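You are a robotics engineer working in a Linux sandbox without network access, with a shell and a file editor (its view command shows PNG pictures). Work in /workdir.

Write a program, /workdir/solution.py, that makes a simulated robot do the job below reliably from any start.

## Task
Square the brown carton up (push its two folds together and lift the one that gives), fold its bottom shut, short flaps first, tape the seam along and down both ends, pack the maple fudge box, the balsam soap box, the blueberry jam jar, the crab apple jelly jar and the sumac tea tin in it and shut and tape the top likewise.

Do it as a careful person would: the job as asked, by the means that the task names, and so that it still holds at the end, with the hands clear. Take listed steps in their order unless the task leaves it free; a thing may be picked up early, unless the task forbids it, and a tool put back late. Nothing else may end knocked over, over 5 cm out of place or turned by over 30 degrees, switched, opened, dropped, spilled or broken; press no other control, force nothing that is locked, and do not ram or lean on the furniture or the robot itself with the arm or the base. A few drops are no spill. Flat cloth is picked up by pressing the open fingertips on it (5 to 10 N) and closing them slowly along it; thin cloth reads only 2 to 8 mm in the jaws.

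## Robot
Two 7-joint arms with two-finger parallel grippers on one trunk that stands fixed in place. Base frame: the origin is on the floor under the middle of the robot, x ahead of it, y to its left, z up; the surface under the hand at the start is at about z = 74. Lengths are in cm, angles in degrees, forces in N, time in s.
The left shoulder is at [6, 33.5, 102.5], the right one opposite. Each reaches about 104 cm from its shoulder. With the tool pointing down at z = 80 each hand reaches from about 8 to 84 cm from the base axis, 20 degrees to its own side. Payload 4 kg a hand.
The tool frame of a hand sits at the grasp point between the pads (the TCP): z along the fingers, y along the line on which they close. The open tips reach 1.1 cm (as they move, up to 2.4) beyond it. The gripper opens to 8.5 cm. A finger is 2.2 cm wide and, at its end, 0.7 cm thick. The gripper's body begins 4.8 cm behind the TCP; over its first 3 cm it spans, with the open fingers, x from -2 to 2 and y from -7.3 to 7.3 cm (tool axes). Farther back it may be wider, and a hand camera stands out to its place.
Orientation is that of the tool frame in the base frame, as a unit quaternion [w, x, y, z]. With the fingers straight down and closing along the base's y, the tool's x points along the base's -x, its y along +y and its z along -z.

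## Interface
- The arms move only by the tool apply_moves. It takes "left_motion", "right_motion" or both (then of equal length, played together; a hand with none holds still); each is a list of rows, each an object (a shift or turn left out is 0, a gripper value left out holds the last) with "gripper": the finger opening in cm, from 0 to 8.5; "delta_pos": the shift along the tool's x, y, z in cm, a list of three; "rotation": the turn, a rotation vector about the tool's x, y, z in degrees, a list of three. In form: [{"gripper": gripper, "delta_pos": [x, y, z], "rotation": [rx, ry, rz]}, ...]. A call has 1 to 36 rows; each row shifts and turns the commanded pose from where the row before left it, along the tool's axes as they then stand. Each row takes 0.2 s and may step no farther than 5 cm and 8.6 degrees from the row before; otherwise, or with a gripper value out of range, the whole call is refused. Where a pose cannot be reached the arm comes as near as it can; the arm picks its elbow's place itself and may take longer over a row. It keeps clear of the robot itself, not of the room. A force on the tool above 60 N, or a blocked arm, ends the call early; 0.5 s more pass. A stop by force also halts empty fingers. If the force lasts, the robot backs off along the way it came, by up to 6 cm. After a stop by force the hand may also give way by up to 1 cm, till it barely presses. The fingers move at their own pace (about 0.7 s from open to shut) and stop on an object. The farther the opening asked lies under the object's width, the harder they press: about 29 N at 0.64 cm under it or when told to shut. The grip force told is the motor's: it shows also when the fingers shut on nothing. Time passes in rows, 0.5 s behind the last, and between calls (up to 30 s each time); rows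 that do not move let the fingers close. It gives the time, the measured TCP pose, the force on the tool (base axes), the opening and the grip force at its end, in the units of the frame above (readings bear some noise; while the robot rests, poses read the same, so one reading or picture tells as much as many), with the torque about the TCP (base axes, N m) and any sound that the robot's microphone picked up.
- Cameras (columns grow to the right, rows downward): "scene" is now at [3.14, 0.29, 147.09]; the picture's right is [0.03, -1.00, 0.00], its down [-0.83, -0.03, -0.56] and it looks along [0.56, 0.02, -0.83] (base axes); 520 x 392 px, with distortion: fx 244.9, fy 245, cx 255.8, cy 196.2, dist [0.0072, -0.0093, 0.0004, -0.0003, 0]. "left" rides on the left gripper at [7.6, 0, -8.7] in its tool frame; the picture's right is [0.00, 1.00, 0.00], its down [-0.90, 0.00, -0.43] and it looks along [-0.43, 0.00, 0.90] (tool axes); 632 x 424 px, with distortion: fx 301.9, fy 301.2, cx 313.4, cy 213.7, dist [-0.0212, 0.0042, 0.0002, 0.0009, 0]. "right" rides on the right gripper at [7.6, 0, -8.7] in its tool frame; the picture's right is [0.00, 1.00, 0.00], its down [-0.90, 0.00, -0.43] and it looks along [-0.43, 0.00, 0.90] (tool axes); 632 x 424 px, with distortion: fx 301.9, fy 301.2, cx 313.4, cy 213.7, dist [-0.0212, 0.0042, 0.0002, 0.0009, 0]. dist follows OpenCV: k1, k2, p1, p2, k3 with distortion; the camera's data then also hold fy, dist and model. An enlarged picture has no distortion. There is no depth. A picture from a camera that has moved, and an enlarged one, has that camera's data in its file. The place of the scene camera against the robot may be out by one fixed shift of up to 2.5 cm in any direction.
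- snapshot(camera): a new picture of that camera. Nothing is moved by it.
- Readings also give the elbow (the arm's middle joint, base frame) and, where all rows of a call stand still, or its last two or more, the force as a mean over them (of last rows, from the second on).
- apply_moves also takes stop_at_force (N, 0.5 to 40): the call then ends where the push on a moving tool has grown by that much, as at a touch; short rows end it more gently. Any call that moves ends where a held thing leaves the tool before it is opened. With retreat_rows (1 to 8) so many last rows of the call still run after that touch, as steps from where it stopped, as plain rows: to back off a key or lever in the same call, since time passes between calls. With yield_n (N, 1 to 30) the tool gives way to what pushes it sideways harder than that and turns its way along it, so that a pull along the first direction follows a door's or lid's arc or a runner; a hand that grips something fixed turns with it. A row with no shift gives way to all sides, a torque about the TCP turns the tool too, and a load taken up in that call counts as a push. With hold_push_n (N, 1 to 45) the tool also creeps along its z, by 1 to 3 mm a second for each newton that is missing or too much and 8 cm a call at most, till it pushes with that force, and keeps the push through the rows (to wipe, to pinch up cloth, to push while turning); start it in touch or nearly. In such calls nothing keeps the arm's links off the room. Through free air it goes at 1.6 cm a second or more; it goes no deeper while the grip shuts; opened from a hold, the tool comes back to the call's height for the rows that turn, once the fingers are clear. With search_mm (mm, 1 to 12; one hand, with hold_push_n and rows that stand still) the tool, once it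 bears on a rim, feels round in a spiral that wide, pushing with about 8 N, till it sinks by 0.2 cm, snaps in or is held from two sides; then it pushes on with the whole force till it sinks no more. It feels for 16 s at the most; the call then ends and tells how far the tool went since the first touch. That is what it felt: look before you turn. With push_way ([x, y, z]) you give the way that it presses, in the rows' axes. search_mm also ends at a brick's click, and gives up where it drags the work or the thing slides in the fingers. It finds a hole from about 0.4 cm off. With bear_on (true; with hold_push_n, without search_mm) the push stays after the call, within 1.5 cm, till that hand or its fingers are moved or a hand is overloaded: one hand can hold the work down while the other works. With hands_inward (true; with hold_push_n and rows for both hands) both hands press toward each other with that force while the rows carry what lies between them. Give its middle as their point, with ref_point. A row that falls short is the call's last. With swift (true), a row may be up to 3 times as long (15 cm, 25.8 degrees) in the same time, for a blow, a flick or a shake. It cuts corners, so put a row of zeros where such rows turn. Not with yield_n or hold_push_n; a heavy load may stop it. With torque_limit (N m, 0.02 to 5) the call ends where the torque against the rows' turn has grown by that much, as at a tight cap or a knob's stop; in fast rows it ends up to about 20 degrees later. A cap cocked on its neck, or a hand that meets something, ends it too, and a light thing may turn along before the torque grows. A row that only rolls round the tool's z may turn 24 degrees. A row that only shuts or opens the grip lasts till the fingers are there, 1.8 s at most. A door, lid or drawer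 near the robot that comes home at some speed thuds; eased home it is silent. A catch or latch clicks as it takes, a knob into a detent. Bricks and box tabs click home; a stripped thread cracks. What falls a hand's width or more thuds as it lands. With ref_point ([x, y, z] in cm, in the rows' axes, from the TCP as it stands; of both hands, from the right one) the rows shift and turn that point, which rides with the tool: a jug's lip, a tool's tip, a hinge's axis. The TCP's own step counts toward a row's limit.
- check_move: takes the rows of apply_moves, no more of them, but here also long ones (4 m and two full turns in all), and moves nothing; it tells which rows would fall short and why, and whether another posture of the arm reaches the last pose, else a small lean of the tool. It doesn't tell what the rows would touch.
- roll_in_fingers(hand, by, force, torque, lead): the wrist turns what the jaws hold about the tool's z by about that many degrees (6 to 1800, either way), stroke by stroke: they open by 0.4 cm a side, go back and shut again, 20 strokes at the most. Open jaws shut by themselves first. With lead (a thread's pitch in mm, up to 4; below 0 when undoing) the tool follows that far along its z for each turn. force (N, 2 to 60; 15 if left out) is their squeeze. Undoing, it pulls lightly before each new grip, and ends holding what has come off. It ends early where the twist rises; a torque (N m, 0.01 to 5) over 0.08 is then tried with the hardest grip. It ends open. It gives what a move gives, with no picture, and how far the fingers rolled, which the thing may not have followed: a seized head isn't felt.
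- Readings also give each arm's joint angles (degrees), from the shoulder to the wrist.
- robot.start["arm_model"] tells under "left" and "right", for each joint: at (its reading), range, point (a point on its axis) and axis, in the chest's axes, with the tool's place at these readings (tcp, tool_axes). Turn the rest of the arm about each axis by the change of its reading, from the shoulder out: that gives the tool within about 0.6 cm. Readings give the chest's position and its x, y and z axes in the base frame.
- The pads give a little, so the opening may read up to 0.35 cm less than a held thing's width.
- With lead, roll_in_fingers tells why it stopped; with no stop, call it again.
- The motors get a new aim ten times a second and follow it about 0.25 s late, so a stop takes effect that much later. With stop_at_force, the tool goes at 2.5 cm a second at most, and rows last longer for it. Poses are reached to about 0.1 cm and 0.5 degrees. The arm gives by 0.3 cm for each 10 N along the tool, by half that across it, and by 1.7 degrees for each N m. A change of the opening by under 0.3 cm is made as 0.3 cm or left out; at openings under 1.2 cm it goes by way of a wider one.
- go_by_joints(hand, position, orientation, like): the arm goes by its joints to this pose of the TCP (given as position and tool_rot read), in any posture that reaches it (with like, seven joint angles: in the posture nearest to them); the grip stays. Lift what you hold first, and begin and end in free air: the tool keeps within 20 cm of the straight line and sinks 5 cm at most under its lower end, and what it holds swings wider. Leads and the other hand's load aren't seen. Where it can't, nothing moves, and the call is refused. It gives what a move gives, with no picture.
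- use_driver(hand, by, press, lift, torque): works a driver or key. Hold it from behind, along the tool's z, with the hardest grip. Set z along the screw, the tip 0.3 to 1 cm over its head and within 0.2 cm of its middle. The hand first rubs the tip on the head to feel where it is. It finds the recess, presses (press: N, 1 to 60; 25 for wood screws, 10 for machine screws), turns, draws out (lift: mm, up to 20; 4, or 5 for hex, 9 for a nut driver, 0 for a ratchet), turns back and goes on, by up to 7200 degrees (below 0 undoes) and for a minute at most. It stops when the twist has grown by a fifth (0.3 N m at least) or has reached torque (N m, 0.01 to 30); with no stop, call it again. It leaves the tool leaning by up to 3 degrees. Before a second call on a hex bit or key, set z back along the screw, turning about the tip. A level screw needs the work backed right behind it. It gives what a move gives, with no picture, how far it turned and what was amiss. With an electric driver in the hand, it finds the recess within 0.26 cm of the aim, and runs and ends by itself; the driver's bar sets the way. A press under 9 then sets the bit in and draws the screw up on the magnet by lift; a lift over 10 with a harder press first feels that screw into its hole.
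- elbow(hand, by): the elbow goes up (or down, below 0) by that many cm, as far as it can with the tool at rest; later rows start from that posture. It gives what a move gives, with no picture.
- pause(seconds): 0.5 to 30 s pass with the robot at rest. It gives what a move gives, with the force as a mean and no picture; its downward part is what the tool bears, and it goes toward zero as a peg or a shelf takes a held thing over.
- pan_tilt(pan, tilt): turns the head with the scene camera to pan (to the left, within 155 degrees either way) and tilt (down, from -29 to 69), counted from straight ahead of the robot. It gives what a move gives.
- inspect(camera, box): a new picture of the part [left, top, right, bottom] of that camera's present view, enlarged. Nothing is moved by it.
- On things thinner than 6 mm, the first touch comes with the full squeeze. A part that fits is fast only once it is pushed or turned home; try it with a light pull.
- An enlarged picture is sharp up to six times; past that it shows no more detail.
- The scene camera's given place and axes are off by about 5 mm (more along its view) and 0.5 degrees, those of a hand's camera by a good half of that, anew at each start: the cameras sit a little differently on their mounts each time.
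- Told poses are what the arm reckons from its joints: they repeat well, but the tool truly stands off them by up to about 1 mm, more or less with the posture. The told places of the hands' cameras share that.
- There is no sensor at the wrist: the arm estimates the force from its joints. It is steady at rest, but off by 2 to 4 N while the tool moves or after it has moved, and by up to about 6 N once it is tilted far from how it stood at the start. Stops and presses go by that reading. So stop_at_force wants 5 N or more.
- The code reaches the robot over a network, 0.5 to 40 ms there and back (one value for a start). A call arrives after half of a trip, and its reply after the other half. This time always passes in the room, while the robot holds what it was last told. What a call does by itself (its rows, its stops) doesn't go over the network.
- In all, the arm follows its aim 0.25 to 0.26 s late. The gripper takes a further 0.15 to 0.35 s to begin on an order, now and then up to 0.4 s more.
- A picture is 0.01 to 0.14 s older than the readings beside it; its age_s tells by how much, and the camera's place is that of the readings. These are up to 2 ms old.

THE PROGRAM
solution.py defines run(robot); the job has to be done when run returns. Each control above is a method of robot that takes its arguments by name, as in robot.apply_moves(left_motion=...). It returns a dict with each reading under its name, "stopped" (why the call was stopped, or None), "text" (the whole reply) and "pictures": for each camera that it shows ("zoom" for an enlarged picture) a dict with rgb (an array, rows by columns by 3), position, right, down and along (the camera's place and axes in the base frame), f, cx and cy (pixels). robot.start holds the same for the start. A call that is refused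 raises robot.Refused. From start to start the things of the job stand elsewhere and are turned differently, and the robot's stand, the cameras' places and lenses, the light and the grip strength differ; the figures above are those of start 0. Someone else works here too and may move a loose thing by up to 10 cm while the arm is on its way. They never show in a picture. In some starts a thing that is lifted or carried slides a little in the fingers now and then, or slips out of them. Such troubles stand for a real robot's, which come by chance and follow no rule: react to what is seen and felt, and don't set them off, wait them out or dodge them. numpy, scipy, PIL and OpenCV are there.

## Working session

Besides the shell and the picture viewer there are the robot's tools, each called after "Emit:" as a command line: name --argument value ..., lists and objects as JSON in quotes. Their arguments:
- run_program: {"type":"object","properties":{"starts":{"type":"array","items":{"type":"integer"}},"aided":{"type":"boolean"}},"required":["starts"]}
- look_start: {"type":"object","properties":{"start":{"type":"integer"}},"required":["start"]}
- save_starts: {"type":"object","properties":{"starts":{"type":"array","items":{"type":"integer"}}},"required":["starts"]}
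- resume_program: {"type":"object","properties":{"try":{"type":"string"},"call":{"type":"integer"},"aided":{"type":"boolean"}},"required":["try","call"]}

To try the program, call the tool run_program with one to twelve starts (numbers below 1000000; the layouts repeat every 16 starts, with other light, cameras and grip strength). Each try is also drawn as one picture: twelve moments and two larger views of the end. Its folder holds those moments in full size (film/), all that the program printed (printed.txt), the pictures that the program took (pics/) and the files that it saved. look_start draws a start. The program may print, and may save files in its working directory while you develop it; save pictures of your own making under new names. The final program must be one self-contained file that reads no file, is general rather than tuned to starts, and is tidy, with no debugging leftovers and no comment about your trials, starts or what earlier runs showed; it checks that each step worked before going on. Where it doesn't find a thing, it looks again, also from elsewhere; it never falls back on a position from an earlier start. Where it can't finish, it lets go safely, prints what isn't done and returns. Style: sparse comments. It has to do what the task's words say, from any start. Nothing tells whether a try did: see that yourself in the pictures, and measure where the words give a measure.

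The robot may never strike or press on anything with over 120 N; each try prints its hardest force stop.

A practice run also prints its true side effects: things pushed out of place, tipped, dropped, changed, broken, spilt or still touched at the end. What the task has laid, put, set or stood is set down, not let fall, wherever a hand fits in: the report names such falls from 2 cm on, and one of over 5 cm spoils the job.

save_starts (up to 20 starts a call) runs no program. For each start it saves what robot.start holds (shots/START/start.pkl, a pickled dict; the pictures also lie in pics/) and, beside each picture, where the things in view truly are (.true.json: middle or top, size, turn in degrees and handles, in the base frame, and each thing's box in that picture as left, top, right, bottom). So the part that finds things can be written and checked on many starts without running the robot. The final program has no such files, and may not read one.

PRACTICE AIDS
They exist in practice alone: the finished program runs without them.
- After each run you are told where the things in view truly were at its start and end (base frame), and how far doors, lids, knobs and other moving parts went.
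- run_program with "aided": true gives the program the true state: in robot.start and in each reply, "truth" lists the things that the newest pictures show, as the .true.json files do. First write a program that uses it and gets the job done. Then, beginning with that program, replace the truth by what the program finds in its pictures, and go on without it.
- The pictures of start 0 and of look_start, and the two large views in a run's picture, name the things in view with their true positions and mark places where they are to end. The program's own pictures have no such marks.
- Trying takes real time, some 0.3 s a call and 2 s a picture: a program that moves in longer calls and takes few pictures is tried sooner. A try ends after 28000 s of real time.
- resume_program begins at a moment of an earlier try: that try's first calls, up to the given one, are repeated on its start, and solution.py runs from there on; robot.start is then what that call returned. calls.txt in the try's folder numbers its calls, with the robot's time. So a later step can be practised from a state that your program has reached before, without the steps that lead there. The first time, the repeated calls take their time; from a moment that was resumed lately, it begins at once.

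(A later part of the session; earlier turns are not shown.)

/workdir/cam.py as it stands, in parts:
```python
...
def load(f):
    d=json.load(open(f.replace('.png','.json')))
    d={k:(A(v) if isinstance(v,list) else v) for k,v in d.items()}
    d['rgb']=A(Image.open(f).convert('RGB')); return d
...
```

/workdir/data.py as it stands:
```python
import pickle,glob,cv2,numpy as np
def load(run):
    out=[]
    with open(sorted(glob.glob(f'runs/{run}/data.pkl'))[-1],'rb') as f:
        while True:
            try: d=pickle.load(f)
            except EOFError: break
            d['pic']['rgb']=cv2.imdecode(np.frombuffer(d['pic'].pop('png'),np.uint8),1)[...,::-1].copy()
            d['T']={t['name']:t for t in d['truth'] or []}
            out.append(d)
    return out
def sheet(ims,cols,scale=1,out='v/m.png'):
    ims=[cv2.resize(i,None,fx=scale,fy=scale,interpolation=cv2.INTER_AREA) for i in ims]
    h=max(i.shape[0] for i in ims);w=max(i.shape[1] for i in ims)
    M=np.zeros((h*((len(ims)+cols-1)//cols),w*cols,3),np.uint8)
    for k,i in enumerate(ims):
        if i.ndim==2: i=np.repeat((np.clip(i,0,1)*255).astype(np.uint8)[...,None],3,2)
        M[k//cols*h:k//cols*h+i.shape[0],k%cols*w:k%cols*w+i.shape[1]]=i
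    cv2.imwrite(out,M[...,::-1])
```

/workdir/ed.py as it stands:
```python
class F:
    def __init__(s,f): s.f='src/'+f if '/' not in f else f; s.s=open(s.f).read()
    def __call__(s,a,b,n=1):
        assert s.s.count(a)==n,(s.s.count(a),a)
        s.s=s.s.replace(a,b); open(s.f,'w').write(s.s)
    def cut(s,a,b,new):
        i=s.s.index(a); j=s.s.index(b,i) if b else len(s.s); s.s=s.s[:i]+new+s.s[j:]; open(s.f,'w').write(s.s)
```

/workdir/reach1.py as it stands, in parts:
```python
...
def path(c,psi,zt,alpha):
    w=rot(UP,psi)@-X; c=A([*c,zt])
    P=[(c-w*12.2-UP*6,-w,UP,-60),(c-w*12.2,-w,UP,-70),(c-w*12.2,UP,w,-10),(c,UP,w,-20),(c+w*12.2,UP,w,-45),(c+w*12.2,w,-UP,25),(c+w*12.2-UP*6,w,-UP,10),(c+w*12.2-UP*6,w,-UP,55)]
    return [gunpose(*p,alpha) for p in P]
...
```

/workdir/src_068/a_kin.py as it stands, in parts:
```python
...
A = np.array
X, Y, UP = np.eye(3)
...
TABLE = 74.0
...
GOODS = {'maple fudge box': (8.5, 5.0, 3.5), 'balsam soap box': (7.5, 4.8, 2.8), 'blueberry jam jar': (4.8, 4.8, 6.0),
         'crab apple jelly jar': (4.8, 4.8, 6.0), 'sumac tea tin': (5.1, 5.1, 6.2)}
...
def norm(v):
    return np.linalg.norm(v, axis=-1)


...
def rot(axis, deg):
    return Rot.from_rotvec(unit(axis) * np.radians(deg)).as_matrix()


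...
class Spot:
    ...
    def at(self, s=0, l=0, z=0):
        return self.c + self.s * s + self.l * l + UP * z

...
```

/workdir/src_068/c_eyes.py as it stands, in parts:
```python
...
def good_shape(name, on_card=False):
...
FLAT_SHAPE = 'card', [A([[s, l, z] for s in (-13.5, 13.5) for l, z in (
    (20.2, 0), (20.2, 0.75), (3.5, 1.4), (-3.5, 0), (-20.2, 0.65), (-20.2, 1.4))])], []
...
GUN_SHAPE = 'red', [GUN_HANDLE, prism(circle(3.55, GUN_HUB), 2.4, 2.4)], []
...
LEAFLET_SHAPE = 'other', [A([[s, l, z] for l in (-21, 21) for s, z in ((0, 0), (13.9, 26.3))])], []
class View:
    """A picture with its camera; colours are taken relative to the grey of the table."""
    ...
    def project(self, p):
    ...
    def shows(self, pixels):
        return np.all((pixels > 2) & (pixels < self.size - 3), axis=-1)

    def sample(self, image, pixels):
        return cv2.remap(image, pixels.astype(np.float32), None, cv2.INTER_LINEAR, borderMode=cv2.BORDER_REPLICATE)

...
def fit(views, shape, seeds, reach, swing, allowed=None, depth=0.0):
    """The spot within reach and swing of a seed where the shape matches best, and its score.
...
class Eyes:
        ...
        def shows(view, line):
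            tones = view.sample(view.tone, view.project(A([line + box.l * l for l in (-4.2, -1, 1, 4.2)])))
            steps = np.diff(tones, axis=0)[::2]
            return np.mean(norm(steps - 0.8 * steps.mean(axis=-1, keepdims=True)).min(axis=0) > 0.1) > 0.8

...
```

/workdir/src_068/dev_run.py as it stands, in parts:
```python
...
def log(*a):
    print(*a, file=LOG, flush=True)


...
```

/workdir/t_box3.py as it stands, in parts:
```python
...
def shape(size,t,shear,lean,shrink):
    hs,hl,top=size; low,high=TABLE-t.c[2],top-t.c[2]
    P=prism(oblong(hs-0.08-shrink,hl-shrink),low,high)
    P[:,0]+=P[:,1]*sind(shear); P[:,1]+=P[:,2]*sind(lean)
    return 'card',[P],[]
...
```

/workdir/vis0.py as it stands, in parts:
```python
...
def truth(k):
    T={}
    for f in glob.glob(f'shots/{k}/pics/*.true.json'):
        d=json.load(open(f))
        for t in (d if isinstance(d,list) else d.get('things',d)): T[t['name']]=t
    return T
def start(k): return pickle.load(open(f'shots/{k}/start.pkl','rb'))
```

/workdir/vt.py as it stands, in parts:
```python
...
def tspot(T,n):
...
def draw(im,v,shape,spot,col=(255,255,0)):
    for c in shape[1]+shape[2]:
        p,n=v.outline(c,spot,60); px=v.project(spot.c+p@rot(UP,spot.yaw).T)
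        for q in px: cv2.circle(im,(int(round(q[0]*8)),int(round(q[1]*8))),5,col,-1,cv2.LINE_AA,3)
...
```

Emit:
run_program --starts '[97,105,108,110]' --aided true

```text
start 97: the program ran to its end; ended at 983 s after 437 calls; force stops 0; side effects: none; picture: runs/069_start97/film.png
truly, at the start (base frame, cm): brown carton middle [37.0, -24.5, 74.2], turned -90.0 degrees; maple fudge box middle [46.1, -1.5, 75.7], turned 0.0 degrees; brown carton inside top [32.5, -24.5, 82.8], turned -90.0 degrees; balsam soap box middle [27.5, 14.9, 75.4], turned 148.0 degrees; blueberry jam jar middle [20.6, -5.4, 77.0], turned -84.0 degrees; crab apple jelly jar middle [31.6, -7.5, 77.0], turned 72.0 degrees; sumac tea tin middle [53.8, -10.6, 77.1], turned -91.0 degrees; brown carton back top flap middle [46.4, -41.5, 75.2], turned to 0.0 degrees (shut 90.0, open 0.0); brown carton back wall middle [37.0, -41.5, 75.2], turned to 178.0 degrees (shut 90.0, open 0.0); brown carton left wall middle [37.0, -21.0, 74.9], turned to 2.0 degrees (shut 90.0, open 0.0); brown carton left top flap middle [46.0, -21.0, 74.9], turned to 0.0 degrees (shut 90.0, open 0.0); brown carton left bottom flap middle [28.0, -21.0, 74.9], turned to 0.0 degrees (shut 90.0, open 0.0); brown carton back bottom flap middle [27.6, -41.5, 75.2], turned to 0.0 degrees (shut 90.0, open 0.0); brown carton front top flap middle [46.4, -24.5, 74.2], turned to 0.0 degrees (shut 90.0, open 0.0); brown carton front bottom flap middle [27.6, -24.5, 74.2], turned to 0.0 degrees (shut 90.0, open 0.0); red tape gun middle [38.9, -67.8, 76.9], turned 5.0 degrees
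truly, at the end (base frame, cm): brown carton middle [43.0, 0.1, 79.2], turned 23.0 degrees; maple fudge box middle [40.2, -10.6, 76.5], turned 23.0 degrees; balsam soap box middle [53.7, -4.8, 76.1], turned 23.0 degrees; blueberry jam jar middle [47.7, -7.4, 77.4], turned -151.0 degrees; crab apple jelly jar middle [47.9, -13.1, 77.3], turned 65.0 degrees; sumac tea tin middle [43.7, -3.1, 77.4], turned 112.0 degrees; red tape gun middle [38.7, -67.7, 76.9], turned 6.0 degrees; brown carton left top flap middle [39.3, -10.7, 83.9], turned to 90.0 degrees (shut 90.0, open 0.0); brown carton left wall middle [35.4, -12.5, 79.2], turned to 87.7 degrees (shut 90.0, open 0.0); brown carton back top flap middle [48.6, -11.6, 84.3], turned to 90.2 degrees (shut 90.0, open 0.0); brown carton back wall middle [50.3, -15.6, 79.2], turned to 92.3 degrees (shut 90.0, open 0.0); brown carton left bottom flap middle [39.3, -10.7, 74.5], turned to 89.7 degrees (shut 90.0, open 0.0)
truly, parts that move: brown carton back top flap turns from 90 (shut) to 0 (open) degrees: 0 at the start, -0.7 to 90.3 on the way, 90.2 at the end; brown carton back wall turns from 90 (shut) to 0 (open) degrees: 178 at the start, 88.5 to 178 on the way, 92.3 at the end; brown carton left wall turns from 90 (shut) to 0 (open) degrees: 2 at the start, 2 to 91.5 on the way, 87.7 at the end; brown carton left top flap turns from 90 (shut) to 0 (open) degrees: 0 at the start, 0 to 130.5 on the way, 90 at the end; brown carton left bottom flap turns from 90 (shut) to 0 (open) degrees: 0 at the start, 0 to 135.3 on the way, 89.7 at the end; brown carton back bottom flap turns from 90 (shut) to 0 (open) degrees: 0 at the start, 0 to 90.3 on the way, 90 at the end; brown carton front top flap turns from 90 (shut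) to 0 (open) degrees: 0 at the start, -0.3 to 90.3 on the way, 90.2 at the end; brown carton front bottom flap turns from 90 (shut) to 0 (open) degrees: 0 at the start, -3.3 to 90.3 on the way, 90 at the end
done; calls 436 cpu 67

start 105: the program ran to its end; ended at 996 s after 449 calls; force stops 0; side effects: none; picture: runs/069_start105/film.png
truly, at the start (base frame, cm): brown carton middle [45.2, -5.9, 74.2], turned -97.0 degrees; maple fudge box middle [39.0, 21.6, 75.7], turned -175.0 degrees; brown carton inside top [40.7, -5.4, 82.8], turned -97.0 degrees; balsam soap box middle [46.8, 12.7, 75.4], turned -97.0 degrees; blueberry jam jar middle [25.6, 8.4, 77.0], turned 78.0 degrees; crab apple jelly jar middle [27.9, 23.1, 77.0], turned -141.0 degrees; sumac tea tin middle [58.6, 11.0, 77.1], turned -121.0 degrees; brown carton back top flap middle [52.5, -23.9, 75.2], turned to 0.0 degrees (shut 90.0, open 0.0); brown carton back wall middle [43.2, -22.8, 75.2], turned to 178.0 degrees (shut 90.0, open 0.0); carton leaflet middle [71.6, -18.0, 87.3], turned -106.0 degrees; brown carton front top flap middle [54.5, -7.0, 74.2], turned to 0.0 degrees (shut 90.0, open 0.0); brown carton back bottom flap middle [33.9, -21.7, 75.2], turned to 0.0 degrees (shut 90.0, open 0.0); brown carton left top flap middle [54.5, -3.5, 74.9], turned to 0.0 degrees (shut 90.0, open 0.0); brown carton left wall middle [45.6, -2.5, 74.9], turned to 2.0 degrees (shut 90.0, open 0.0); red tape gun middle [38.2, -42.1, 76.9], turned 8.0 degrees; brown carton front bottom flap middle [35.8, -4.8, 74.2], turned to 0.0 degrees (shut 90.0, open 0.0)
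truly, at the end (base frame, cm): brown carton middle [37.4, 4.0, 79.2], turned 30.0 degrees; maple fudge box middle [36.0, -6.7, 76.5], turned -150.0 degrees; balsam soap box middle [48.7, 0.5, 76.1], turned -150.0 degrees; blueberry jam jar middle [42.9, -2.9, 77.3], turned 75.0 degrees; crab apple jelly jar middle [43.9, -8.5, 77.3], turned 70.0 degrees; sumac tea tin middle [38.6, 0.7, 77.4], turned -57.0 degrees; red tape gun middle [38.4, -41.7, 76.9], turned 9.0 degrees; brown carton left top flap middle [35.1, -7.1, 83.9], turned to 90.0 degrees (shut 90.0, open 0.0); brown carton left wall middle [31.4, -9.4, 79.2], turned to 87.7 degrees (shut 90.0, open 0.0); brown carton back wall middle [46.6, -10.7, 79.2], turned to 92.3 degrees (shut 90.0, open 0.0); brown carton back top flap middle [44.4, -7.0, 84.3], turned to 90.1 degrees (shut 90.0, open 0.0)
truly, parts that move: brown carton back top flap turns from 90 (shut) to 0 (open) degrees: 0 at the start, -0.8 to 90.3 on the way, 90.1 at the end; brown carton back wall turns from 90 (shut) to 0 (open) degrees: 178 at the start, 89.5 to 178 on the way, 92.3 at the end; brown carton front top flap turns from 90 (shut) to 0 (open) degrees: 0 at the start, -0.4 to 90.3 on the way, 90.2 at the end; brown carton back bottom flap turns from 90 (shut) to 0 (open) degrees: 0 at the start, -0.3 to 90.3 on the way, 90 at the end; brown carton left top flap turns from 90 (shut) to 0 (open) degrees: 0 at the start, 0 to 130.6 on the way, 90 at the end; brown carton left wall turns from 90 (shut) to 0 (open) degrees: 2 at the start, 2 to 90.5 on the way, 87.7 at the end; brown carton front bottom flap turns from 90 (shut) to 0 (open) degrees: 0 at the start, -3.5 to 90.3 on the way, 90 at the end; brown carton left bottom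 flap turns from 90 (shut) to 0 (open) degrees: 0 at the start, 0 to 133.3 on the way, 89.7 at the end
Once more: the tape gun slipped out.
done; calls 448 cpu 76

start 108: the program ran to its end; ended at 101 s after 57 calls; force stops 0; side effects: none; picture: runs/069_start108/film.png
truly, at the start (base frame, cm): brown carton middle [35.4, -4.3, 74.2], turned -92.0 degrees; maple fudge box middle [41.0, 22.5, 75.7], turned 74.0 degrees; brown carton inside top [30.9, -4.1, 82.8], turned -92.0 degrees; balsam soap box middle [54.6, 30.5, 75.4], turned 51.0 degrees; blueberry jam jar middle [39.1, 32.7, 77.0], turned -48.0 degrees; crab apple jelly jar middle [49.3, 11.5, 77.0], turned 147.0 degrees; sumac tea tin middle [31.1, 20.7, 77.1], turned 37.0 degrees; brown carton left top flap middle [44.5, -1.1, 74.9], turned to 0.0 degrees (shut 90.0, open 0.0); brown carton front top flap middle [44.8, -4.6, 74.2], turned to 0.0 degrees (shut 90.0, open 0.0); brown carton left wall middle [35.5, -0.8, 74.9], turned to 2.0 degrees (shut 90.0, open 0.0); brown carton back top flap middle [44.2, -21.6, 75.2], turned to 0.0 degrees (shut 90.0, open 0.0); carton leaflet middle [72.2, -3.9, 87.3], turned -96.0 degrees; brown carton back wall middle [34.8, -21.3, 75.2], turned to 178.0 degrees (shut 90.0, open 0.0); brown carton left bottom flap middle [26.5, -0.5, 74.9], turned to 0.0 degrees (shut 90.0, open 0.0); brown carton front bottom flap middle [26.0, -4.0, 74.2], turned to 0.0 degrees (shut 90.0, open 0.0); brown carton back bottom flap middle [25.4, -20.9, 75.2], turned to 0.0 degrees (shut 90.0, open 0.0)
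truly, at the end (base frame, cm): brown carton middle [35.4, -4.3, 74.2], turned -92.0 degrees; maple fudge box middle [41.0, 22.5, 75.7], turned 74.0 degrees; brown carton inside top [30.9, -4.1, 82.8], turned -92.0 degrees; balsam soap box middle [54.6, 30.5, 75.4], turned 51.0 degrees; blueberry jam jar middle [39.1, 32.7, 77.0], turned -48.0 degrees; crab apple jelly jar middle [49.3, 11.5, 77.0], turned 147.0 degrees; sumac tea tin middle [31.1, 20.7, 77.1], turned 37.0 degrees; red tape gun middle [48.0, -44.6, 76.9], turned 4.0 degrees; brown carton right wall middle [34.7, -24.8, 74.5], turned to 2.0 degrees (shut 90.0, open 0.0); brown carton right top flap middle [43.7, -25.1, 74.5], turned to -0.0 degrees (shut 90.0, open 0.0); brown carton right bottom flap middle [25.7, -24.5, 74.5], turned to -0.0 degrees (shut 90.0, open 0.0); brown carton back wall middle [34.8, -21.3, 75.2], turned to 178.0 degrees (shut 90.0, open 0.0); brown carton back top flap middle [44.2, -21.6, 75.2], turned to 0.0 degrees (shut 90.0, open 0.0); brown carton back bottom flap middle [25.4, -20.9, 75.2], turned to 0.0 degrees (shut 90.0, open 0.0)
truly, parts that move: brown carton left top flap turns from 90 (shut) to 0 (open) degrees: 0 at the start, 0 to 0 on the way, 0 at the end; brown carton front top flap turns from 90 (shut) to 0 (open) degrees: 0 at the start, 0 to 0 on the way, 0 at the end; brown carton left wall turns from 90 (shut) to 0 (open) degrees: 2 at the start, 2 to 2 on the way, 2 at the end; brown carton back top flap turns from 90 (shut) to 0 (open) degrees: 0 at the start, 0 to 0 on the way, 0 at the end; brown carton back wall turns from 90 (shut) to 0 (open) degrees: 178 at the start, 178 to 178 on the way, 178 at the end; brown carton left bottom flap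 turns from 90 (shut) to 0 (open) degrees: 0 at the start, 0 to 0 on the way, 0 at the end; brown carton front bottom flap turns from 90 (shut) to 0 (open) degrees: 0 at the start, 0 to 0 on the way, 0 at the end; brown carton back bottom flap turns from 90 (shut) to 0 (open) degrees: 0 at the start, 0 to 0 on the way, 0 at the end
Stopped in step 0 finding the things : the flat carton is not to be seen line 1091 call 55

start 110: the program ran to its end; ended at 969 s after 432 calls; force stops 0; side effects: none; picture: runs/069_start110/film.png
truly, at the start (base frame, cm): brown carton middle [42.3, -2.1, 74.2], turned -94.0 degrees; maple fudge box middle [54.7, 30.8, 75.7], turned 92.0 degrees; brown carton inside top [37.8, -1.8, 82.8], turned -94.0 degrees; balsam soap box middle [52.6, 20.2, 75.4], turned -37.0 degrees; blueberry jam jar middle [20.7, 7.7, 77.0], turned -47.0 degrees; crab apple jelly jar middle [27.8, 32.1, 77.0], turned -4.0 degrees; sumac tea tin middle [43.9, 32.8, 77.1], turned -143.0 degrees; brown carton back top flap middle [50.4, -19.8, 75.2], turned to 0.0 degrees (shut 90.0, open 0.0); brown carton front top flap middle [51.6, -2.8, 74.2], turned to 0.0 degrees (shut 90.0, open 0.0); brown carton left top flap middle [51.5, 0.7, 74.9], turned to 0.0 degrees (shut 90.0, open 0.0); brown carton back wall middle [41.0, -19.1, 75.2], turned to 178.0 degrees (shut 90.0, open 0.0); carton leaflet middle [72.2, -25.8, 87.3], turned -105.0 degrees; brown carton left wall middle [42.6, 1.4, 74.9], turned to 2.0 degrees (shut 90.0, open 0.0); brown carton back bottom flap middle [31.7, -18.4, 75.2], turned to 0.0 degrees (shut 90.0, open 0.0); brown carton front bottom flap middle [32.9, -1.4, 74.2], turned to 0.0 degrees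 (shut 90.0, open 0.0); brown carton left bottom flap middle [33.6, 2.1, 74.9], turned to 0.0 degrees (shut 90.0, open 0.0)
truly, at the end (base frame, cm): brown carton middle [38.4, 3.3, 79.2], turned 28.0 degrees; maple fudge box middle [36.4, -7.5, 76.5], turned 28.0 degrees; balsam soap box middle [49.7, -0.7, 76.1], turned -152.0 degrees; blueberry jam jar middle [43.7, -3.8, 77.3], turned -109.0 degrees; crab apple jelly jar middle [44.5, -9.5, 77.3], turned -157.0 degrees; sumac tea tin middle [39.4, 0.1, 77.4], turned -92.0 degrees; red tape gun middle [39.4, -50.2, 76.9], turned 11.0 degrees; brown carton left top flap middle [35.8, -7.8, 83.9], turned to 89.9 degrees (shut 90.0, open 0.0); brown carton left wall middle [32.1, -10.0, 79.2], turned to 87.7 degrees (shut 90.0, open 0.0); brown carton back wall middle [47.2, -11.8, 79.2], turned to 92.3 degrees (shut 90.0, open 0.0); brown carton back top flap middle [45.1, -7.9, 84.3], turned to 90.1 degrees (shut 90.0, open 0.0)
truly, parts that move: brown carton back top flap turns from 90 (shut) to 0 (open) degrees: 0 at the start, -0.5 to 90.3 on the way, 90.1 at the end; brown carton front top flap turns from 90 (shut) to 0 (open) degrees: 0 at the start, -0.3 to 90.3 on the way, 90.2 at the end; brown carton left top flap turns from 90 (shut) to 0 (open) degrees: 0 at the start, 0 to 130.5 on the way, 89.9 at the end; brown carton back wall turns from 90 (shut) to 0 (open) degrees: 178 at the start, 87.6 to 178 on the way, 92.3 at the end; brown carton left wall turns from 90 (shut) to 0 (open) degrees: 2 at the start, 2 to 92.4 on the way, 87.7 at the end; brown carton back bottom flap turns from 90 (shut) to 0 (open) degrees: 0 at the start, -0.2 to 90.3 on the way, 90 at the end; brown carton front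 bottom flap turns from 90 (shut) to 0 (open) degrees: 0 at the start, -2.8 to 90.3 on the way, 90 at the end; brown carton left bottom flap turns from 90 (shut) to 0 (open) degrees: 0 at the start, 0 to 135.8 on the way, 89.7 at the end
Once more: the tape gun slipped out.
done; calls 431 cpu 73
```

```bash
cd /workdir; cut -c1-170 runs/069_start108/log.txt | head -24; cat > t_cam.py <<'E'
from vt import *
run=sys.argv[1]
D=load(run); ims=[]
T=[d['T'] for d in D if 'brown carton' in d['T']][0]; true=tspot(T,'brown carton'); print('true',true.c,true.yaw)
for d in D:
    if d['kind']=='measure_hand_camera':
        v=View(d['pic']); s,sc=fit([v],FLAT_SHAPE,[true],4,4,depth=0.8)
        print(d['call'],d['cam'],(s.c-true.c).round(2),round(s.yaw-true.yaw,1),'%.2f'%sc)
        if len(ims)<5: im=d['pic']['rgb'].copy(); draw(im,v,FLAT_SHAPE,s); ims.append(im)
    if d['kind']=='flat_from_above' and d['cam']=='zoom':
        v=View(d['pic']); s,sc=fit([v],FLAT_SHAPE,[true],1.5,2,depth=2.2)
        print(d['call'],d['cam'],(s.c-true.c).round(2),round(s.yaw-true.yaw,1),'%.2f'%sc)
        if len(ims)<6: im=d['pic']['rgb'].copy(); draw(im,v,FLAT_SHAPE,s); ims.append(cv2.resize(im,None,fx=424/im.shape[0],fy=424/im.shape[0])[:,:632])
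sheet(ims,3,0.7)
E
python3 t_cam.py 069_start108
```

```text
=== step 0 finding the things after call 0
1 t2 survey:1088 appl l[33.9,45.0,103.0] F[0,1,2] g8.5/0   
2 t4 survey:1088 go_b r[43.3,-21.0,101.1] F[1,0,-1] g8.5/0   q[-11, 32, -48, 83, 19, 89, 142] 
3 t6 survey:1088 go_b r[39.1,-33.3,100.2] F[1,-2,0] g8.5/0   q[-46, 40, -80, 95, 31, 92, 143] 
4 t8 survey:1088 go_b r[34.0,-45.0,103.0] F[-2,0,0] g8.5/0   q[-81, 49, -113, 107, 44, 95, 143] 
5 t10 face:717 pan_    [35.4, -4.3, 74.2] -92/0 bbf=0 btf=0
EYE 7 leaflet ([61.8, -3.1, 74.0], -6) score 0.76
EYE 9 flat_from_above [34.4, -13.1] -1 err [-0.74, -0.34, -1.29] 0.7 score 0.59
10 t15 measure_hand_camera:770 appl l[31.5,-3.2,101.2] F[1,0,4] g8.5/0   
12 t21 measure_hand_camera:775 appl l[37.6,-3.3,101.3] F[0,-3,4] g8.5/0   
14 t24 measure_hand_camera:778 appl l[33.9,45.1,103.0] F[2,0,2] g8.5/0   
EYE 14 measure_hand_camera None score 0.10
15 t28 measure_hand_camera:770 appl r[31.3,-15.5,102.8] F[1,-1,0] g8.5/0   
17 t34 measure_hand_camera:775 appl r[37.3,-15.8,102.8] F[0,-2,-1] g8.5/0   
19 t36 measure_hand_camera:778 appl r[34.0,-45.1,103.0] F[0,0,1] g8.5/0   
EYE 19 measure_hand_camera None score 0.15
EYE 21 flat_from_above [34.4, -13.2] -1 err [-0.66, -0.37, -1.4] 0.6 score 0.59
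EYE 21 measure_cameras None score 0.59
EYE shifts {'left': [0.0, 0.0, 0.0], 'right': [0.0, 0.0, 0.0], 'scene': [0.0, 0.0, 0.0]} 0.0
22 t38 face:717 pan_    [35.4, -4.3, 74.2] -92/0 bbf=0 btf=0
EYE 25 flat_from_above [34.2, -12.9] -1 err [-0.85, -0.15, -1.2] 0.8 score 0.60
26 t44 measure_hand_camera:770 appl l[37.5,-2.9,101.2] F[1,0,4] g8.5/0   
28 t51 measure_hand_camera:775 appl l[31.4,-3.0,101.3] F[2,0,4] g8.5/0   
30 t54 measure_hand_camera:778 appl l[34.0,45.0,103.0] F[2,1,3] g8.5/0   
true [ 35.10335428 -12.79482203  74.        ] -2.0
9 zoom [-0.7  -0.35 -1.37] 0.7 0.59
11 left [-0.14 -0.15  0.07] 0.0 0.45
13 left [-0.03  0.41  0.28] 0.7 0.10
16 right [0.08 0.32 0.08] -0.0 0.52
18 right [-0.14 -0.05 -0.17] 0.2 0.17
21 zoom [-0.68 -0.36 -1.38] 0.6 0.59
25 zoom [-0.85 -0.13 -1.2 ] 0.7 0.60
27 left [-0.66  0.56 -0.5 ] -1.6 0.10
29 left [-0.18 -0.07  0.01] 0.0 0.45
32 right [-0.09  0.01 -0.12] 0.2 0.19
34 right [-0.02  0.1   0.05] 0.1 0.51
37 zoom [-0.85 -0.13 -1.24] 0.8 0.59
41 zoom [-0.71 -0.55 -1.33] 0.7 0.62
43 left [-0.09 -0.2   0.18] -0.1 0.44
45 left [0.2  0.25 0.17] 0.0 0.10
48 right [-0.02  0.12  0.07] 0.1 0.53
50 right [-0.02  0.01 -0.06] 0.2 0.16
53 zoom [-0.72 -0.53 -1.28] 0.6 0.62
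```

View /workdir/v/m.png

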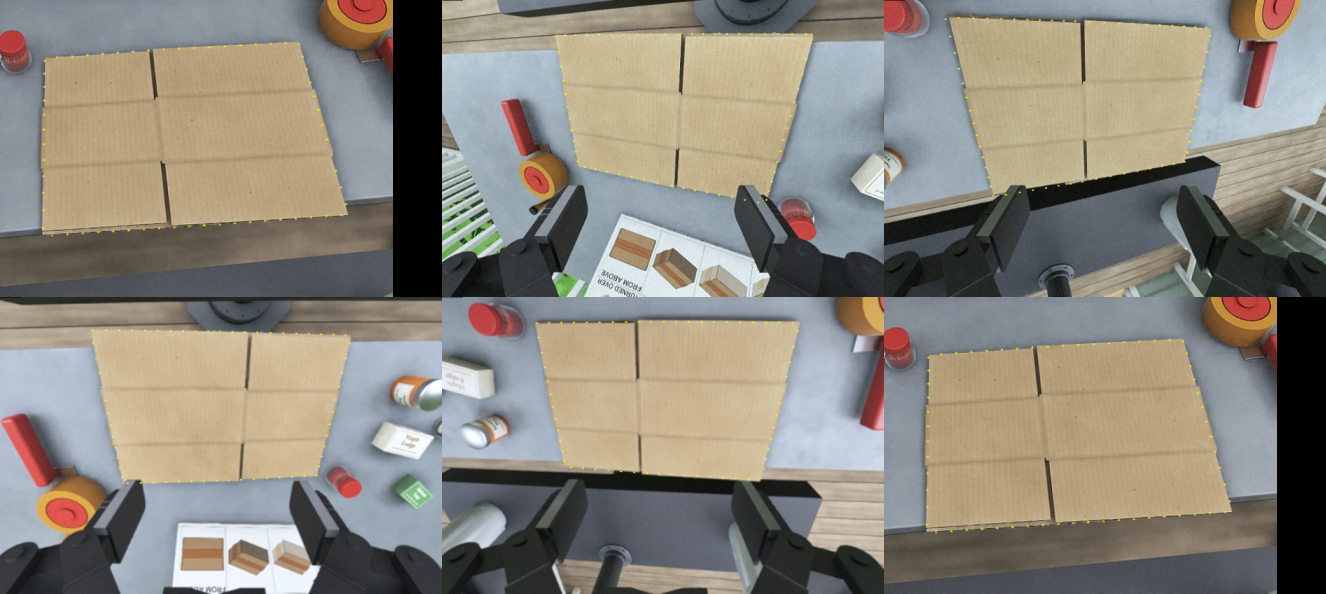

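```bash
cd /workdir && ls runs/*/data.pkl | wc -l; cat > t_grey.py <<'E'
from vt import *
def cands(v,pic):
    logs = np.log(cv2.GaussianBlur(pic['rgb'].astype(np.float32), (0, 0), 0.8) + 8)
    table = v.project(A([[[x, y, TABLE] for x in range(35, 67)] for y in range(-75, 37)]))
    pixels = v.sample(logs, table)[v.shows(table)]
    return pixels, pixels[(np.ptp(pixels, axis=1) < 0.32) & (np.abs(pixels.mean(axis=1) - 4.85) < 0.7)]
if __name__=='__main__':
  for d in load(sys.argv[1])[:12]:
    v=View(d['pic']); P,g=cands(v,d['pic']); w=g[:,0]-g[:,2]
    print(d['call'],d['kind'][:10],d['cam'],len(P),len(g),'med',np.median(g,axis=0).round(2),'warm pct',np.percentile(w,[5,15,30,50,70,90]).round(2))
E
python3 t_grey.py 069_start108
```

```text
78
6 face scene 3584 2737 med [5.   5.06 5.1 ] warm pct [-0.13 -0.12 -0.12 -0.11 -0.1  -0.01]
7 leaflet scene 3584 2745 med [5.   5.06 5.11] warm pct [-0.13 -0.12 -0.12 -0.11 -0.1  -0.01]
8 flat_from_ scene 3584 2747 med [5.   5.06 5.11] warm pct [-0.13 -0.13 -0.12 -0.11 -0.1  -0.01]
9 flat_from_ zoom 1378 718 med [4.96 5.02 5.07] warm pct [-0.13 -0.12 -0.12 -0.11 -0.11 -0.09]
11 measure_ha left 3202 2459 med [5.08 5.17 5.19] warm pct [-0.17 -0.16 -0.15 -0.14 -0.07  0.3 ]
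13 measure_ha left 1542 1265 med [5.24 5.22 5.08] warm pct [-0.16 -0.15 -0.15 -0.13  0.29  0.31]
16 measure_ha right 3022 2037 med [5.1  5.17 5.24] warm pct [-0.16 -0.16 -0.15 -0.14 -0.11  0.03]
18 measure_ha right 1297 999 med [5.18 5.21 5.1 ] warm pct [-0.16 -0.15 -0.14 -0.12  0.29  0.31]
20 flat_from_ scene 3584 2733 med [4.99 5.05 5.1 ] warm pct [-0.13 -0.13 -0.12 -0.11 -0.1  -0.01]
21 flat_from_ zoom 1378 716 med [4.94 5.   5.06] warm pct [-0.13 -0.12 -0.12 -0.12 -0.11 -0.09]
23 face scene 3569 2721 med [4.99 5.04 5.09] warm pct [-0.13 -0.13 -0.12 -0.11 -0.1  -0.01]
24 flat_from_ scene 3569 2727 med [4.99 5.04 5.09] warm pct [-0.13 -0.13 -0.12 -0.11 -0.1  -0.01]
```

```bash
cd /workdir && cat > t_grey2.py <<'E'
from t_grey import *
import glob,re
seen=set(); R=[]
for f in sorted(glob.glob('runs/*/data.pkl'))[::-1]:
    run=f.split('/')[1]; k=int(run.split('start')[1])
    if k in seen: continue
    try: D=load(run)
    except Exception: continue
    row={}
    for d in D[:14]:
        T=d['T']
        if 'brown carton' not in T or T['brown carton']['centre'][2]>75 or d['cam'] in row or d['cam']=='zoom': continue
        v=View(d['pic']); s=tspot(T,'brown carton')
        logs=np.log(cv2.GaussianBlur(d['pic']['rgb'].astype(np.float32),(0,0),0.8)+8)
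        px=v.project(A([[s.at(a,b,0.7) for a in range(-10,11,2)] for b in range(-17,18,2)])); c=v.sample(logs,px)[v.shows(px)]
        px=v.project(A([[s.at(a,b,0) for a in (14.5,15,16)] for b in range(-19,20,1)])); t=v.sample(logs,px)[v.shows(px)]
        if len(c)<100 or len(t)<60: continue
        c,t=np.median(c,0),np.median(t,0); row[d['cam']]=(t[0]-t[2],np.ptp(t),t.mean(),c[0]-c[2],c.mean())
    if row: seen.add(k); R+=[(k,cam,*r) for cam,r in row.items()]
M=A([r[2:] for r in R]); print(len(seen),len(R))
for i,n in enumerate(['table warm','table ptp','table mean','card warm','card mean']): print(n,np.percentile(M[:,i],[0,3,10,50,90,97,100]).round(2))
print('diff',np.percentile(M[:,3]-M[:,0],[0,3,10,50,90,97,100]).round(2))
for r in sorted(R,key=lambda r:r[5]-r[2])[:8]: print(r[:2],np.round(r[2:],2))
E
python3 t_grey2.py
```

```text
44 114
table warm [-0.12 -0.1  -0.06  0.05  0.32  0.48  0.52]
table ptp [0.   0.01 0.02 0.07 0.32 0.48 0.52]
table mean [4.54 4.66 4.73 4.92 5.08 5.12 5.22]
card warm [0.3  0.35 0.4  0.47 0.55 0.57 0.6 ]
card mean [4.76 4.83 4.88 5.01 5.15 5.19 5.36]
diff [0.01 0.04 0.15 0.44 0.52 0.54 0.54]
(70, 'scene') [0.45 0.45 4.99 0.46 4.99]
(20, 'scene') [0.4  0.4  5.08 0.42 5.09]
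(16, 'scene') [0.49 0.49 5.02 0.52 5.  ]
(72, 'scene') [0.5  0.5  5.   0.54 5.03]
(97, 'scene') [0.52 0.52 4.91 0.57 4.95]
(79, 'right') [0.32 0.32 4.97 0.38 4.98]
(105, 'scene') [0.39 0.39 4.89 0.46 4.91]
(78, 'scene') [0.5  0.5  4.85 0.57 4.84]
```

```bash
cd /workdir && cat > t_grey2.py <<'E'
from t_grey import *
import glob,pickle,os
if not os.path.exists('/tmp/grey.pkl'):
    seen=set(); out=[]
    for f in sorted(glob.glob('runs/*/data.pkl'),key=lambda f:-os.path.getsize(f)):
        run=f.split('/')[1]; k=int(run.split('start')[1])
        if k in seen: continue
        try: D=load(run)
        except Exception: continue
        seen.add(k)
        for d in D:
            P,g=cands(View(d['pic']),d['pic']); out.append((k,d['call'],d['kind'],'scene' if d['cam']=='zoom' else d['cam'],P.astype(np.float16)))
    pickle.dump(out,open('/tmp/grey.pkl','wb'))
out=pickle.load(open('/tmp/grey.pkl','rb'))
def old(P):
    g=P[(np.ptp(P,axis=1)<0.32)&(np.abs(P.mean(axis=1)-4.85)<0.7)]
    return np.median(g,axis=0) if len(g)>50 else np.full(3,5.)
def new(P,lim=0.32,pct=10,add=0.15):
    g=P[(np.ptp(P,axis=1)<lim)&(np.abs(P.mean(axis=1)-4.85)<0.7)]
    if len(g)<=50: return np.full(3,5.)
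    w=g[:,0]-g[:,2]
    return np.median(g[w<np.percentile(w,pct)+add],axis=0)
import collections
print(len(out))
for name,f in (('old',old),('new',new),('lim.25',lambda P:new(P,0.25,10,9)),('both',lambda P:new(P,0.27,10,0.2))):
    G=collections.defaultdict(list)
    for k,c,kind,cam,P in out:
        r=f(P.astype(np.float32)) if len(P) else np.full(3,5.); G[k,cam].append((r[0]-r[2],r.mean(),c,kind))
    dev=[];meds=[]
    for key,L in G.items():
        m=np.median([l[0] for l in L]); b=np.median([l[1] for l in L]); meds.append(m); dev+=[(abs(l[0]-m),round(float(l[0]-m),2),round(float(l[1]-b),2),key,l[2],l[3]) for l in L if l[3]!='gun_in_hand']
    dev.sort(key=lambda d:-d[0])
    print(name,'table warmth',np.percentile(meds,[0,3,10,50,90,97,100]).round(2),'n>0.08',sum(d[0]>0.08 for d in dev),'n>.15',sum(d[0]>0.15 for d in dev)); print('   ',[d[1:] for d in dev[:6]])
E
python3 t_grey2.py
```

```text
2482
old table warmth [-0.15 -0.12 -0.1  -0.02  0.03  0.04  0.07] n>0.08 45 n>.15 1
    [(0.15, 0.0, (79, 'scene'), 68, 'carton'), (0.14, -0.0, (108, 'left'), 13, 'measure_hand_camera'), (0.13, 0.0, (108, 'left'), 45, 'measure_hand_camera'), (-0.13, -0.21, (73, 'right'), 428, 'taped'), (0.12, -0.12, (110, 'scene'), 70, 'carton'), (-0.12, -0.13, (73, 'right'), 229, 'taped')]
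new table warmth [-0.17 -0.13 -0.11 -0.03  0.03  0.04  0.06] n>0.08 27 n>.15 0
    [(-0.13, -0.22, (73, 'right'), 428, 'taped'), (-0.12, -0.04, (73, 'right'), 16, 'measure_hand_camera'), (-0.12, -0.13, (73, 'right'), 229, 'taped'), (0.12, -0.0, (51, 'right'), 100, 'gun_round'), (0.12, -0.0, (51, 'right'), 103, 'gun_round'), (0.12, -0.0, (51, 'right'), 125, 'gun_round')]
lim.25 table warmth [-0.17 -0.13 -0.11 -0.03  0.03  0.04  0.06] n>0.08 26 n>.15 0
    [(-0.13, -0.21, (73, 'right'), 428, 'taped'), (-0.12, -0.13, (73, 'right'), 229, 'taped'), (-0.12, -0.04, (73, 'right'), 16, 'measure_hand_camera'), (-0.12, 0.02, (73, 'right'), 176, 'gun'), (-0.11, -0.0, (73, 'right'), 378, 'gun'), (0.11, -0.0, (51, 'right'), 100, 'gun_round')]
both table warmth [-0.17 -0.13 -0.11 -0.03  0.03  0.04  0.06] n>0.08 27 n>.15 0
    [(-0.13, -0.22, (73, 'right'), 428, 'taped'), (-0.12, -0.14, (73, 'right'), 229, 'taped'), (-0.12, -0.04, (73, 'right'), 16, 'measure_hand_camera'), (-0.12, 0.02, (73, 'right'), 176, 'gun'), (0.12, -0.0, (51, 'right'), 100, 'gun_round'), (0.12, -0.0, (51, 'right'), 103, 'gun_round')]
```

```bash
cd /workdir && cat > e1.py <<'E'
from ed import *
f=F('c_eyes.py')
f("""        grey = pixels[(np.ptp(pixels, axis=1) < 0.32) & (np.abs(pixels.mean(axis=1) - 4.85) < 0.7)]
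""","""        pale = pixels[(np.ptp(pixels, axis=1) < 0.32) & (np.abs(pixels.mean(axis=1) - 4.85) < 0.7)]
        grey = pale[pale[:, 0] - pale[:, 2] < 0.18]
""")
E
python3 e1.py; python3 t_cam.py 069_start108 | head -7; ls shots | tr '\n' ' '; cat vis0.py; ls t_*.py
```

```text
true [ 35.10335428 -12.79482203  74.        ] -2.0
9 zoom [-0.7  -0.35 -1.37] 0.7 0.59
11 left [-0.15 -0.09  0.12] 0.1 0.52
13 left [ 0.07  0.25 -0.04] 0.2 0.58
16 right [0.08 0.32 0.09] -0.1 0.55
18 right [-0.05 -0.    0.05] 0.3 0.56
21 zoom [-0.67 -0.36 -1.4 ] 0.6 0.59
0 1 10 11 12 13 14 15 2 3 4 5 6 7 8 9 import json,glob,pickle,numpy as np,cv2
A=np.array
def project(pic,P):
    d=A(P,float)-pic['position']; z=np.maximum(d@pic['along'],1e-3)
    x,y=d@pic['right']/z,d@pic['down']/z
    if 'dist' in pic:
        k1,k2,p1,p2,k3=pic['dist']; r=np.minimum(x*x+y*y,3); k=1+r*(k1+r*(k2+r*k3))
        x,y=x*k+2*p1*x*y+p2*(r+2*x*x),y*k+p1*(r+2*y*y)+2*p2*x*y
    return np.stack([pic['cx']+pic['f']*x,pic['cy']+pic.get('fy',pic['f'])*y],-1).astype(np.float32)
def truth(k):
    T={}
    for f in glob.glob(f'shots/{k}/pics/*.true.json'):
        d=json.load(open(f))
        for t in (d if isinstance(d,list) else d.get('things',d)): T[t['name']]=t
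    return T
def start(k): return pickle.load(open(f'shots/{k}/start.pkl','rb'))
t_box.py
t_box2.py
t_box3.py
t_cam.py
t_good.py
t_grey.py
t_grey2.py
t_gun.py
t_leaf.py
t_leaf2.py
t_leaf3.py
t_lie.py
t_lie2.py
t_lie3.py
t_lie4.py
t_lie5.py
t_lie6.py
t_pitch.py
t_pitch2.py
t_rest.py
t_rest2.py
t_tape.py
t_tmp.py
t_up.py
```

Emit:
save_starts --starts '[2000,2001,2002,2003,2004,2005,2006,2007,2008,2009,2010,2011,2012,2013,2014,2015,2016,2017,2018,2019]'

```text
shots/2000: start.pkl, pics/000_scene.true.json, pics/000_right.true.json, pics/000_left.true.json
shots/2001: start.pkl, pics/000_scene.true.json, pics/000_right.true.json, pics/000_left.true.json
shots/2002: start.pkl, pics/000_scene.true.json, pics/000_right.true.json, pics/000_left.true.json
shots/2003: start.pkl, pics/000_scene.true.json, pics/000_right.true.json, pics/000_left.true.json
shots/2004: start.pkl, pics/000_scene.true.json, pics/000_right.true.json, pics/000_left.true.json
shots/2005: start.pkl, pics/000_scene.true.json, pics/000_right.true.json, pics/000_left.true.json
shots/2006: start.pkl, pics/000_scene.true.json, pics/000_right.true.json, pics/000_left.true.json
shots/2007: start.pkl, pics/000_scene.true.json, pics/000_right.true.json, pics/000_left.true.json
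shots/2008: start.pkl, pics/000_scene.true.json, pics/000_right.true.json, pics/000_left.true.json
shots/2009: start.pkl, pics/000_scene.true.json, pics/000_right.true.json, pics/000_left.true.json
shots/2010: start.pkl, pics/000_scene.true.json, pics/000_right.true.json, pics/000_left.true.json
shots/2011: start.pkl, pics/000_scene.true.json, pics/000_right.true.json, pics/000_left.true.json
shots/2012: start.pkl, pics/000_scene.true.json, pics/000_right.true.json, pics/000_left.true.json
shots/2013: start.pkl, pics/000_scene.true.json, pics/000_right.true.json, pics/000_left.true.json
shots/2014: start.pkl, pics/000_scene.true.json, pics/000_right.true.json, pics/000_left.true.json
shots/2015: start.pkl, pics/000_scene.true.json, pics/000_right.true.json, pics/000_left.true.json
shots/2016: start.pkl, pics/000_scene.true.json, pics/000_right.true.json, pics/000_left.true.json
shots/2017: start.pkl, pics/000_scene.true.json, pics/000_right.true.json, pics/000_left.true.json
shots/2018: start.pkl, pics/000_scene.true.json, pics/000_right.true.json, pics/000_left.true.json
shots/2019: start.pkl, pics/000_scene.true.json, pics/000_right.true.json, pics/000_left.true.json
```

Emit:
save_starts --starts '[2020,2021,2022,2023,2024,2025,2026,2027,2028,2029,2030,2031,2032,2033,2034,2035,2036,2037,2038,2039]'

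```text
shots/2020: start.pkl, pics/000_scene.true.json, pics/000_right.true.json, pics/000_left.true.json
shots/2021: start.pkl, pics/000_scene.true.json, pics/000_right.true.json, pics/000_left.true.json
shots/2022: start.pkl, pics/000_scene.true.json, pics/000_right.true.json, pics/000_left.true.json
shots/2023: start.pkl, pics/000_scene.true.json, pics/000_right.true.json, pics/000_left.true.json
shots/2024: start.pkl, pics/000_scene.true.json, pics/000_right.true.json, pics/000_left.true.json
shots/2025: start.pkl, pics/000_scene.true.json, pics/000_right.true.json, pics/000_left.true.json
shots/2026: start.pkl, pics/000_scene.true.json, pics/000_right.true.json, pics/000_left.true.json
shots/2027: start.pkl, pics/000_scene.true.json, pics/000_right.true.json, pics/000_left.true.json
shots/2028: start.pkl, pics/000_scene.true.json, pics/000_right.true.json, pics/000_left.true.json
shots/2029: start.pkl, pics/000_scene.true.json, pics/000_right.true.json, pics/000_left.true.json
shots/2030: start.pkl, pics/000_scene.true.json, pics/000_right.true.json, pics/000_left.true.json
shots/2031: start.pkl, pics/000_scene.true.json, pics/000_right.true.json, pics/000_left.true.json
shots/2032: start.pkl, pics/000_scene.true.json, pics/000_right.true.json, pics/000_left.true.json
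shots/2033: start.pkl, pics/000_scene.true.json, pics/000_right.true.json, pics/000_left.true.json
shots/2034: start.pkl, pics/000_scene.true.json, pics/000_right.true.json, pics/000_left.true.json
shots/2035: start.pkl, pics/000_scene.true.json, pics/000_right.true.json, pics/000_left.true.json
shots/2036: start.pkl, pics/000_scene.true.json, pics/000_right.true.json, pics/000_left.true.json
shots/2037: start.pkl, pics/000_scene.true.json, pics/000_right.true.json, pics/000_left.true.json
shots/2038: start.pkl, pics/000_scene.true.json, pics/000_right.true.json, pics/000_left.true.json
shots/2039: start.pkl, pics/000_scene.true.json, pics/000_right.true.json, pics/000_left.true.json
```

Emit:
save_starts --starts '[2040,2041,2042,2043,2044,2045,2046,2047,2048,2049,2050,2051,2052,2053,2054,2055,2056,2057,2058,2059]'

```text
shots/2040: start.pkl, pics/000_scene.true.json, pics/000_right.true.json, pics/000_left.true.json
shots/2041: start.pkl, pics/000_scene.true.json, pics/000_right.true.json, pics/000_left.true.json
shots/2042: start.pkl, pics/000_scene.true.json, pics/000_right.true.json, pics/000_left.true.json
shots/2043: start.pkl, pics/000_scene.true.json, pics/000_right.true.json, pics/000_left.true.json
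shots/2044: start.pkl, pics/000_scene.true.json, pics/000_right.true.json, pics/000_left.true.json
shots/2045: start.pkl, pics/000_scene.true.json, pics/000_right.true.json, pics/000_left.true.json
shots/2046: start.pkl, pics/000_scene.true.json, pics/000_right.true.json, pics/000_left.true.json
shots/2047: start.pkl, pics/000_scene.true.json, pics/000_right.true.json, pics/000_left.true.json
shots/2048: start.pkl, pics/000_scene.true.json, pics/000_right.true.json, pics/000_left.true.json
shots/2049: start.pkl, pics/000_scene.true.json, pics/000_right.true.json, pics/000_left.true.json
shots/2050: start.pkl, pics/000_scene.true.json, pics/000_right.true.json, pics/000_left.true.json
shots/2051: start.pkl, pics/000_scene.true.json, pics/000_right.true.json, pics/000_left.true.json
shots/2052: start.pkl, pics/000_scene.true.json, pics/000_right.true.json, pics/000_left.true.json
shots/2053: start.pkl, pics/000_scene.true.json, pics/000_right.true.json, pics/000_left.true.json
shots/2054: start.pkl, pics/000_scene.true.json, pics/000_right.true.json, pics/000_left.true.json
shots/2055: start.pkl, pics/000_scene.true.json, pics/000_right.true.json, pics/000_left.true.json
shots/2056: start.pkl, pics/000_scene.true.json, pics/000_right.true.json, pics/000_left.true.json
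shots/2057: start.pkl, pics/000_scene.true.json, pics/000_right.true.json, pics/000_left.true.json
shots/2058: start.pkl, pics/000_scene.true.json, pics/000_right.true.json, pics/000_left.true.json
shots/2059: start.pkl, pics/000_scene.true.json, pics/000_right.true.json, pics/000_left.true.json
```

```bash
cd /workdir; cat > t_light.py <<'E'
from vt import *
import collections,pickle
from multiprocessing import Pool
cv2.setNumThreads(1)
def one(k):
    st=vis0.start(k); T=vis0.truth(k); T0=vis0.truth(k%16); out=[]
    for n in T0: T.setdefault(n,T0[n])
    for cam,pic in st['pictures'].items():
        v=View(pic)
        for n,shape in [('brown carton',FLAT_SHAPE),('red tape gun',GUN_SHAPE),('carton leaflet',LEAFLET_SHAPE)]+[(g,good_shape(g)) for g in GOODS]:
            if n not in T: continue
            s=tspot(T,n); px=v.project(s.c+np.vstack(shape[1])@rot(UP,s.yaw).T)
            if not v.shows(px).all(): continue
            if cam!='scene' and px[:,1].max()>265: continue
            if cam=='scene' and n in GOODS: continue
            f,sc=fit([v],shape,[s],3,10 if n not in GOODS or 'box' in n else 0,depth=1.5*(n=='brown carton'))
            out.append((n,cam if cam=='scene' else 'hand',k,cam,round(float(sc),2),round(float(norm((f.c-s.c)[:2])),1)))
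    return out
if __name__=='__main__':
    R=sum(Pool(2).map(one,range(2000,2060)),[])
    G=collections.defaultdict(list)
    for r in R: G[r[:2]].append(r[2:])
    for key,L in sorted(G.items()):
        L.sort(key=lambda l:l[2]); print(key,len(L),np.percentile([l[2] for l in L],[10,50,90]).round(2),[(l[0],l[1][0],l[2],l[3]) for l in L[:5]])
E
time python3 t_light.py
```

```text
('balsam soap box', 'hand') 65 [0.79 0.86 0.88] [(2038, 'r', 0.75, 0.7), (2023, 'l', 0.76, 0.3), (2030, 'l', 0.76, 0.3), (2051, 'r', 0.76, 0.8), (2012, 'l', 0.77, 0.4)]
('blueberry jam jar', 'hand') 55 [0.84 0.93 0.99] [(2037, 'l', 0.72, 0.0), (2020, 'r', 0.79, 0.1), (2053, 'l', 0.79, 0.2), (2005, 'l', 0.8, 0.2), (2038, 'r', 0.82, 0.4)]
('brown carton', 'hand') 11 [0.66 0.78 0.8 ] [(2011, 'r', 0.6, 0.5), (2059, 'r', 0.66, 0.7), (2058, 'r', 0.73, 0.3), (2050, 'r', 0.75, 0.3), (2055, 'r', 0.76, 0.6)]
('brown carton', 'scene') 60 [0.77 0.89 0.93] [(2005, 's', 0.57, 2.3), (2036, 's', 0.71, 0.5), (2037, 's', 0.71, 1.1), (2021, 's', 0.72, 1.5), (2047, 's', 0.76, 1.3)]
('carton leaflet', 'scene') 37 [0.48 0.56 0.65] [(2035, 's', 0.41, 0.9), (2037, 's', 0.45, 2.1), (2039, 's', 0.46, 2.0), (2055, 's', 0.47, 2.8), (2017, 's', 0.48, 2.6)]
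('crab apple jelly jar', 'hand') 38 [0.79 0.86 1.01] [(2018, 'l', 0.77, 0.3), (2051, 'l', 0.78, 0.2), (2002, 'l', 0.79, 0.3), (2003, 'l', 0.79, 0.4), (2019, 'l', 0.79, 0.2)]
('maple fudge box', 'hand') 70 [0.71 0.83 0.96] [(2038, 'r', 0.66, 0.7), (2030, 'r', 0.67, 0.6), (2018, 'l', 0.69, 0.4), (2046, 'l', 0.69, 0.3), (2015, 'r', 0.7, 0.1)]
('red tape gun', 'hand') 3 [0.84 0.85 0.86] [(2052, 'r', 0.84, 0.4), (2004, 'r', 0.85, 1.0), (2042, 'r', 0.86, 0.3)]
('red tape gun', 'scene') 15 [0.52 0.9  0.95] [(2001, 's', 0.21, 1.1), (2017, 's', 0.41, 3.3), (2049, 's', 0.69, 2.6), (2000, 's', 0.86, 1.7), (2002, 's', 0.87, 3.7)]
('sumac tea tin', 'hand') 62 [0.71 0.78 0.83] [(2010, 'l', 0.61, 0.3), (2026, 'l', 0.63, 0.3), (2024, 'r', 0.65, 0.2), (2045, 'l', 0.7, 0.3), (2024, 'l', 0.71, 0.2)]
real	0m10.500s
user	0m18.027s
sys	0m0.905s
```

```bash
cd /workdir && cat tp.py; python3 tp.py '069_*'
```

```text
"""tape pictures of final runs: tp.py RUNGLOB"""
import glob,sys,json,cv2,numpy as np
from data import sheet
ims=[]
for d in sorted(sum((glob.glob('runs/'+a) for a in sys.argv[1:]),[])):
    P=sorted(glob.glob(d+'/pics/*.png'))
    for a,b in zip(P,P[1:]):
        if a.endswith('zoom.png') and b.endswith('right.png'):
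            j=json.load(open(b[:-4]+'.json'))
            if j['position'][1]>-15 and j['position'][0]>55:
                for f in (a,b):
                    im=cv2.imread(f)[...,::-1]
                    if f==b: im=im[60:360,166:466]
                    im=cv2.resize(im,(200,200),interpolation=cv2.INTER_AREA).copy()
                    cv2.putText(im,d[-3:].strip('t')+' '+f.split('/')[-1][:3],(2,12),0,0.45,(255,255,0),1); ims.append(im)
sheet(ims,8)
```

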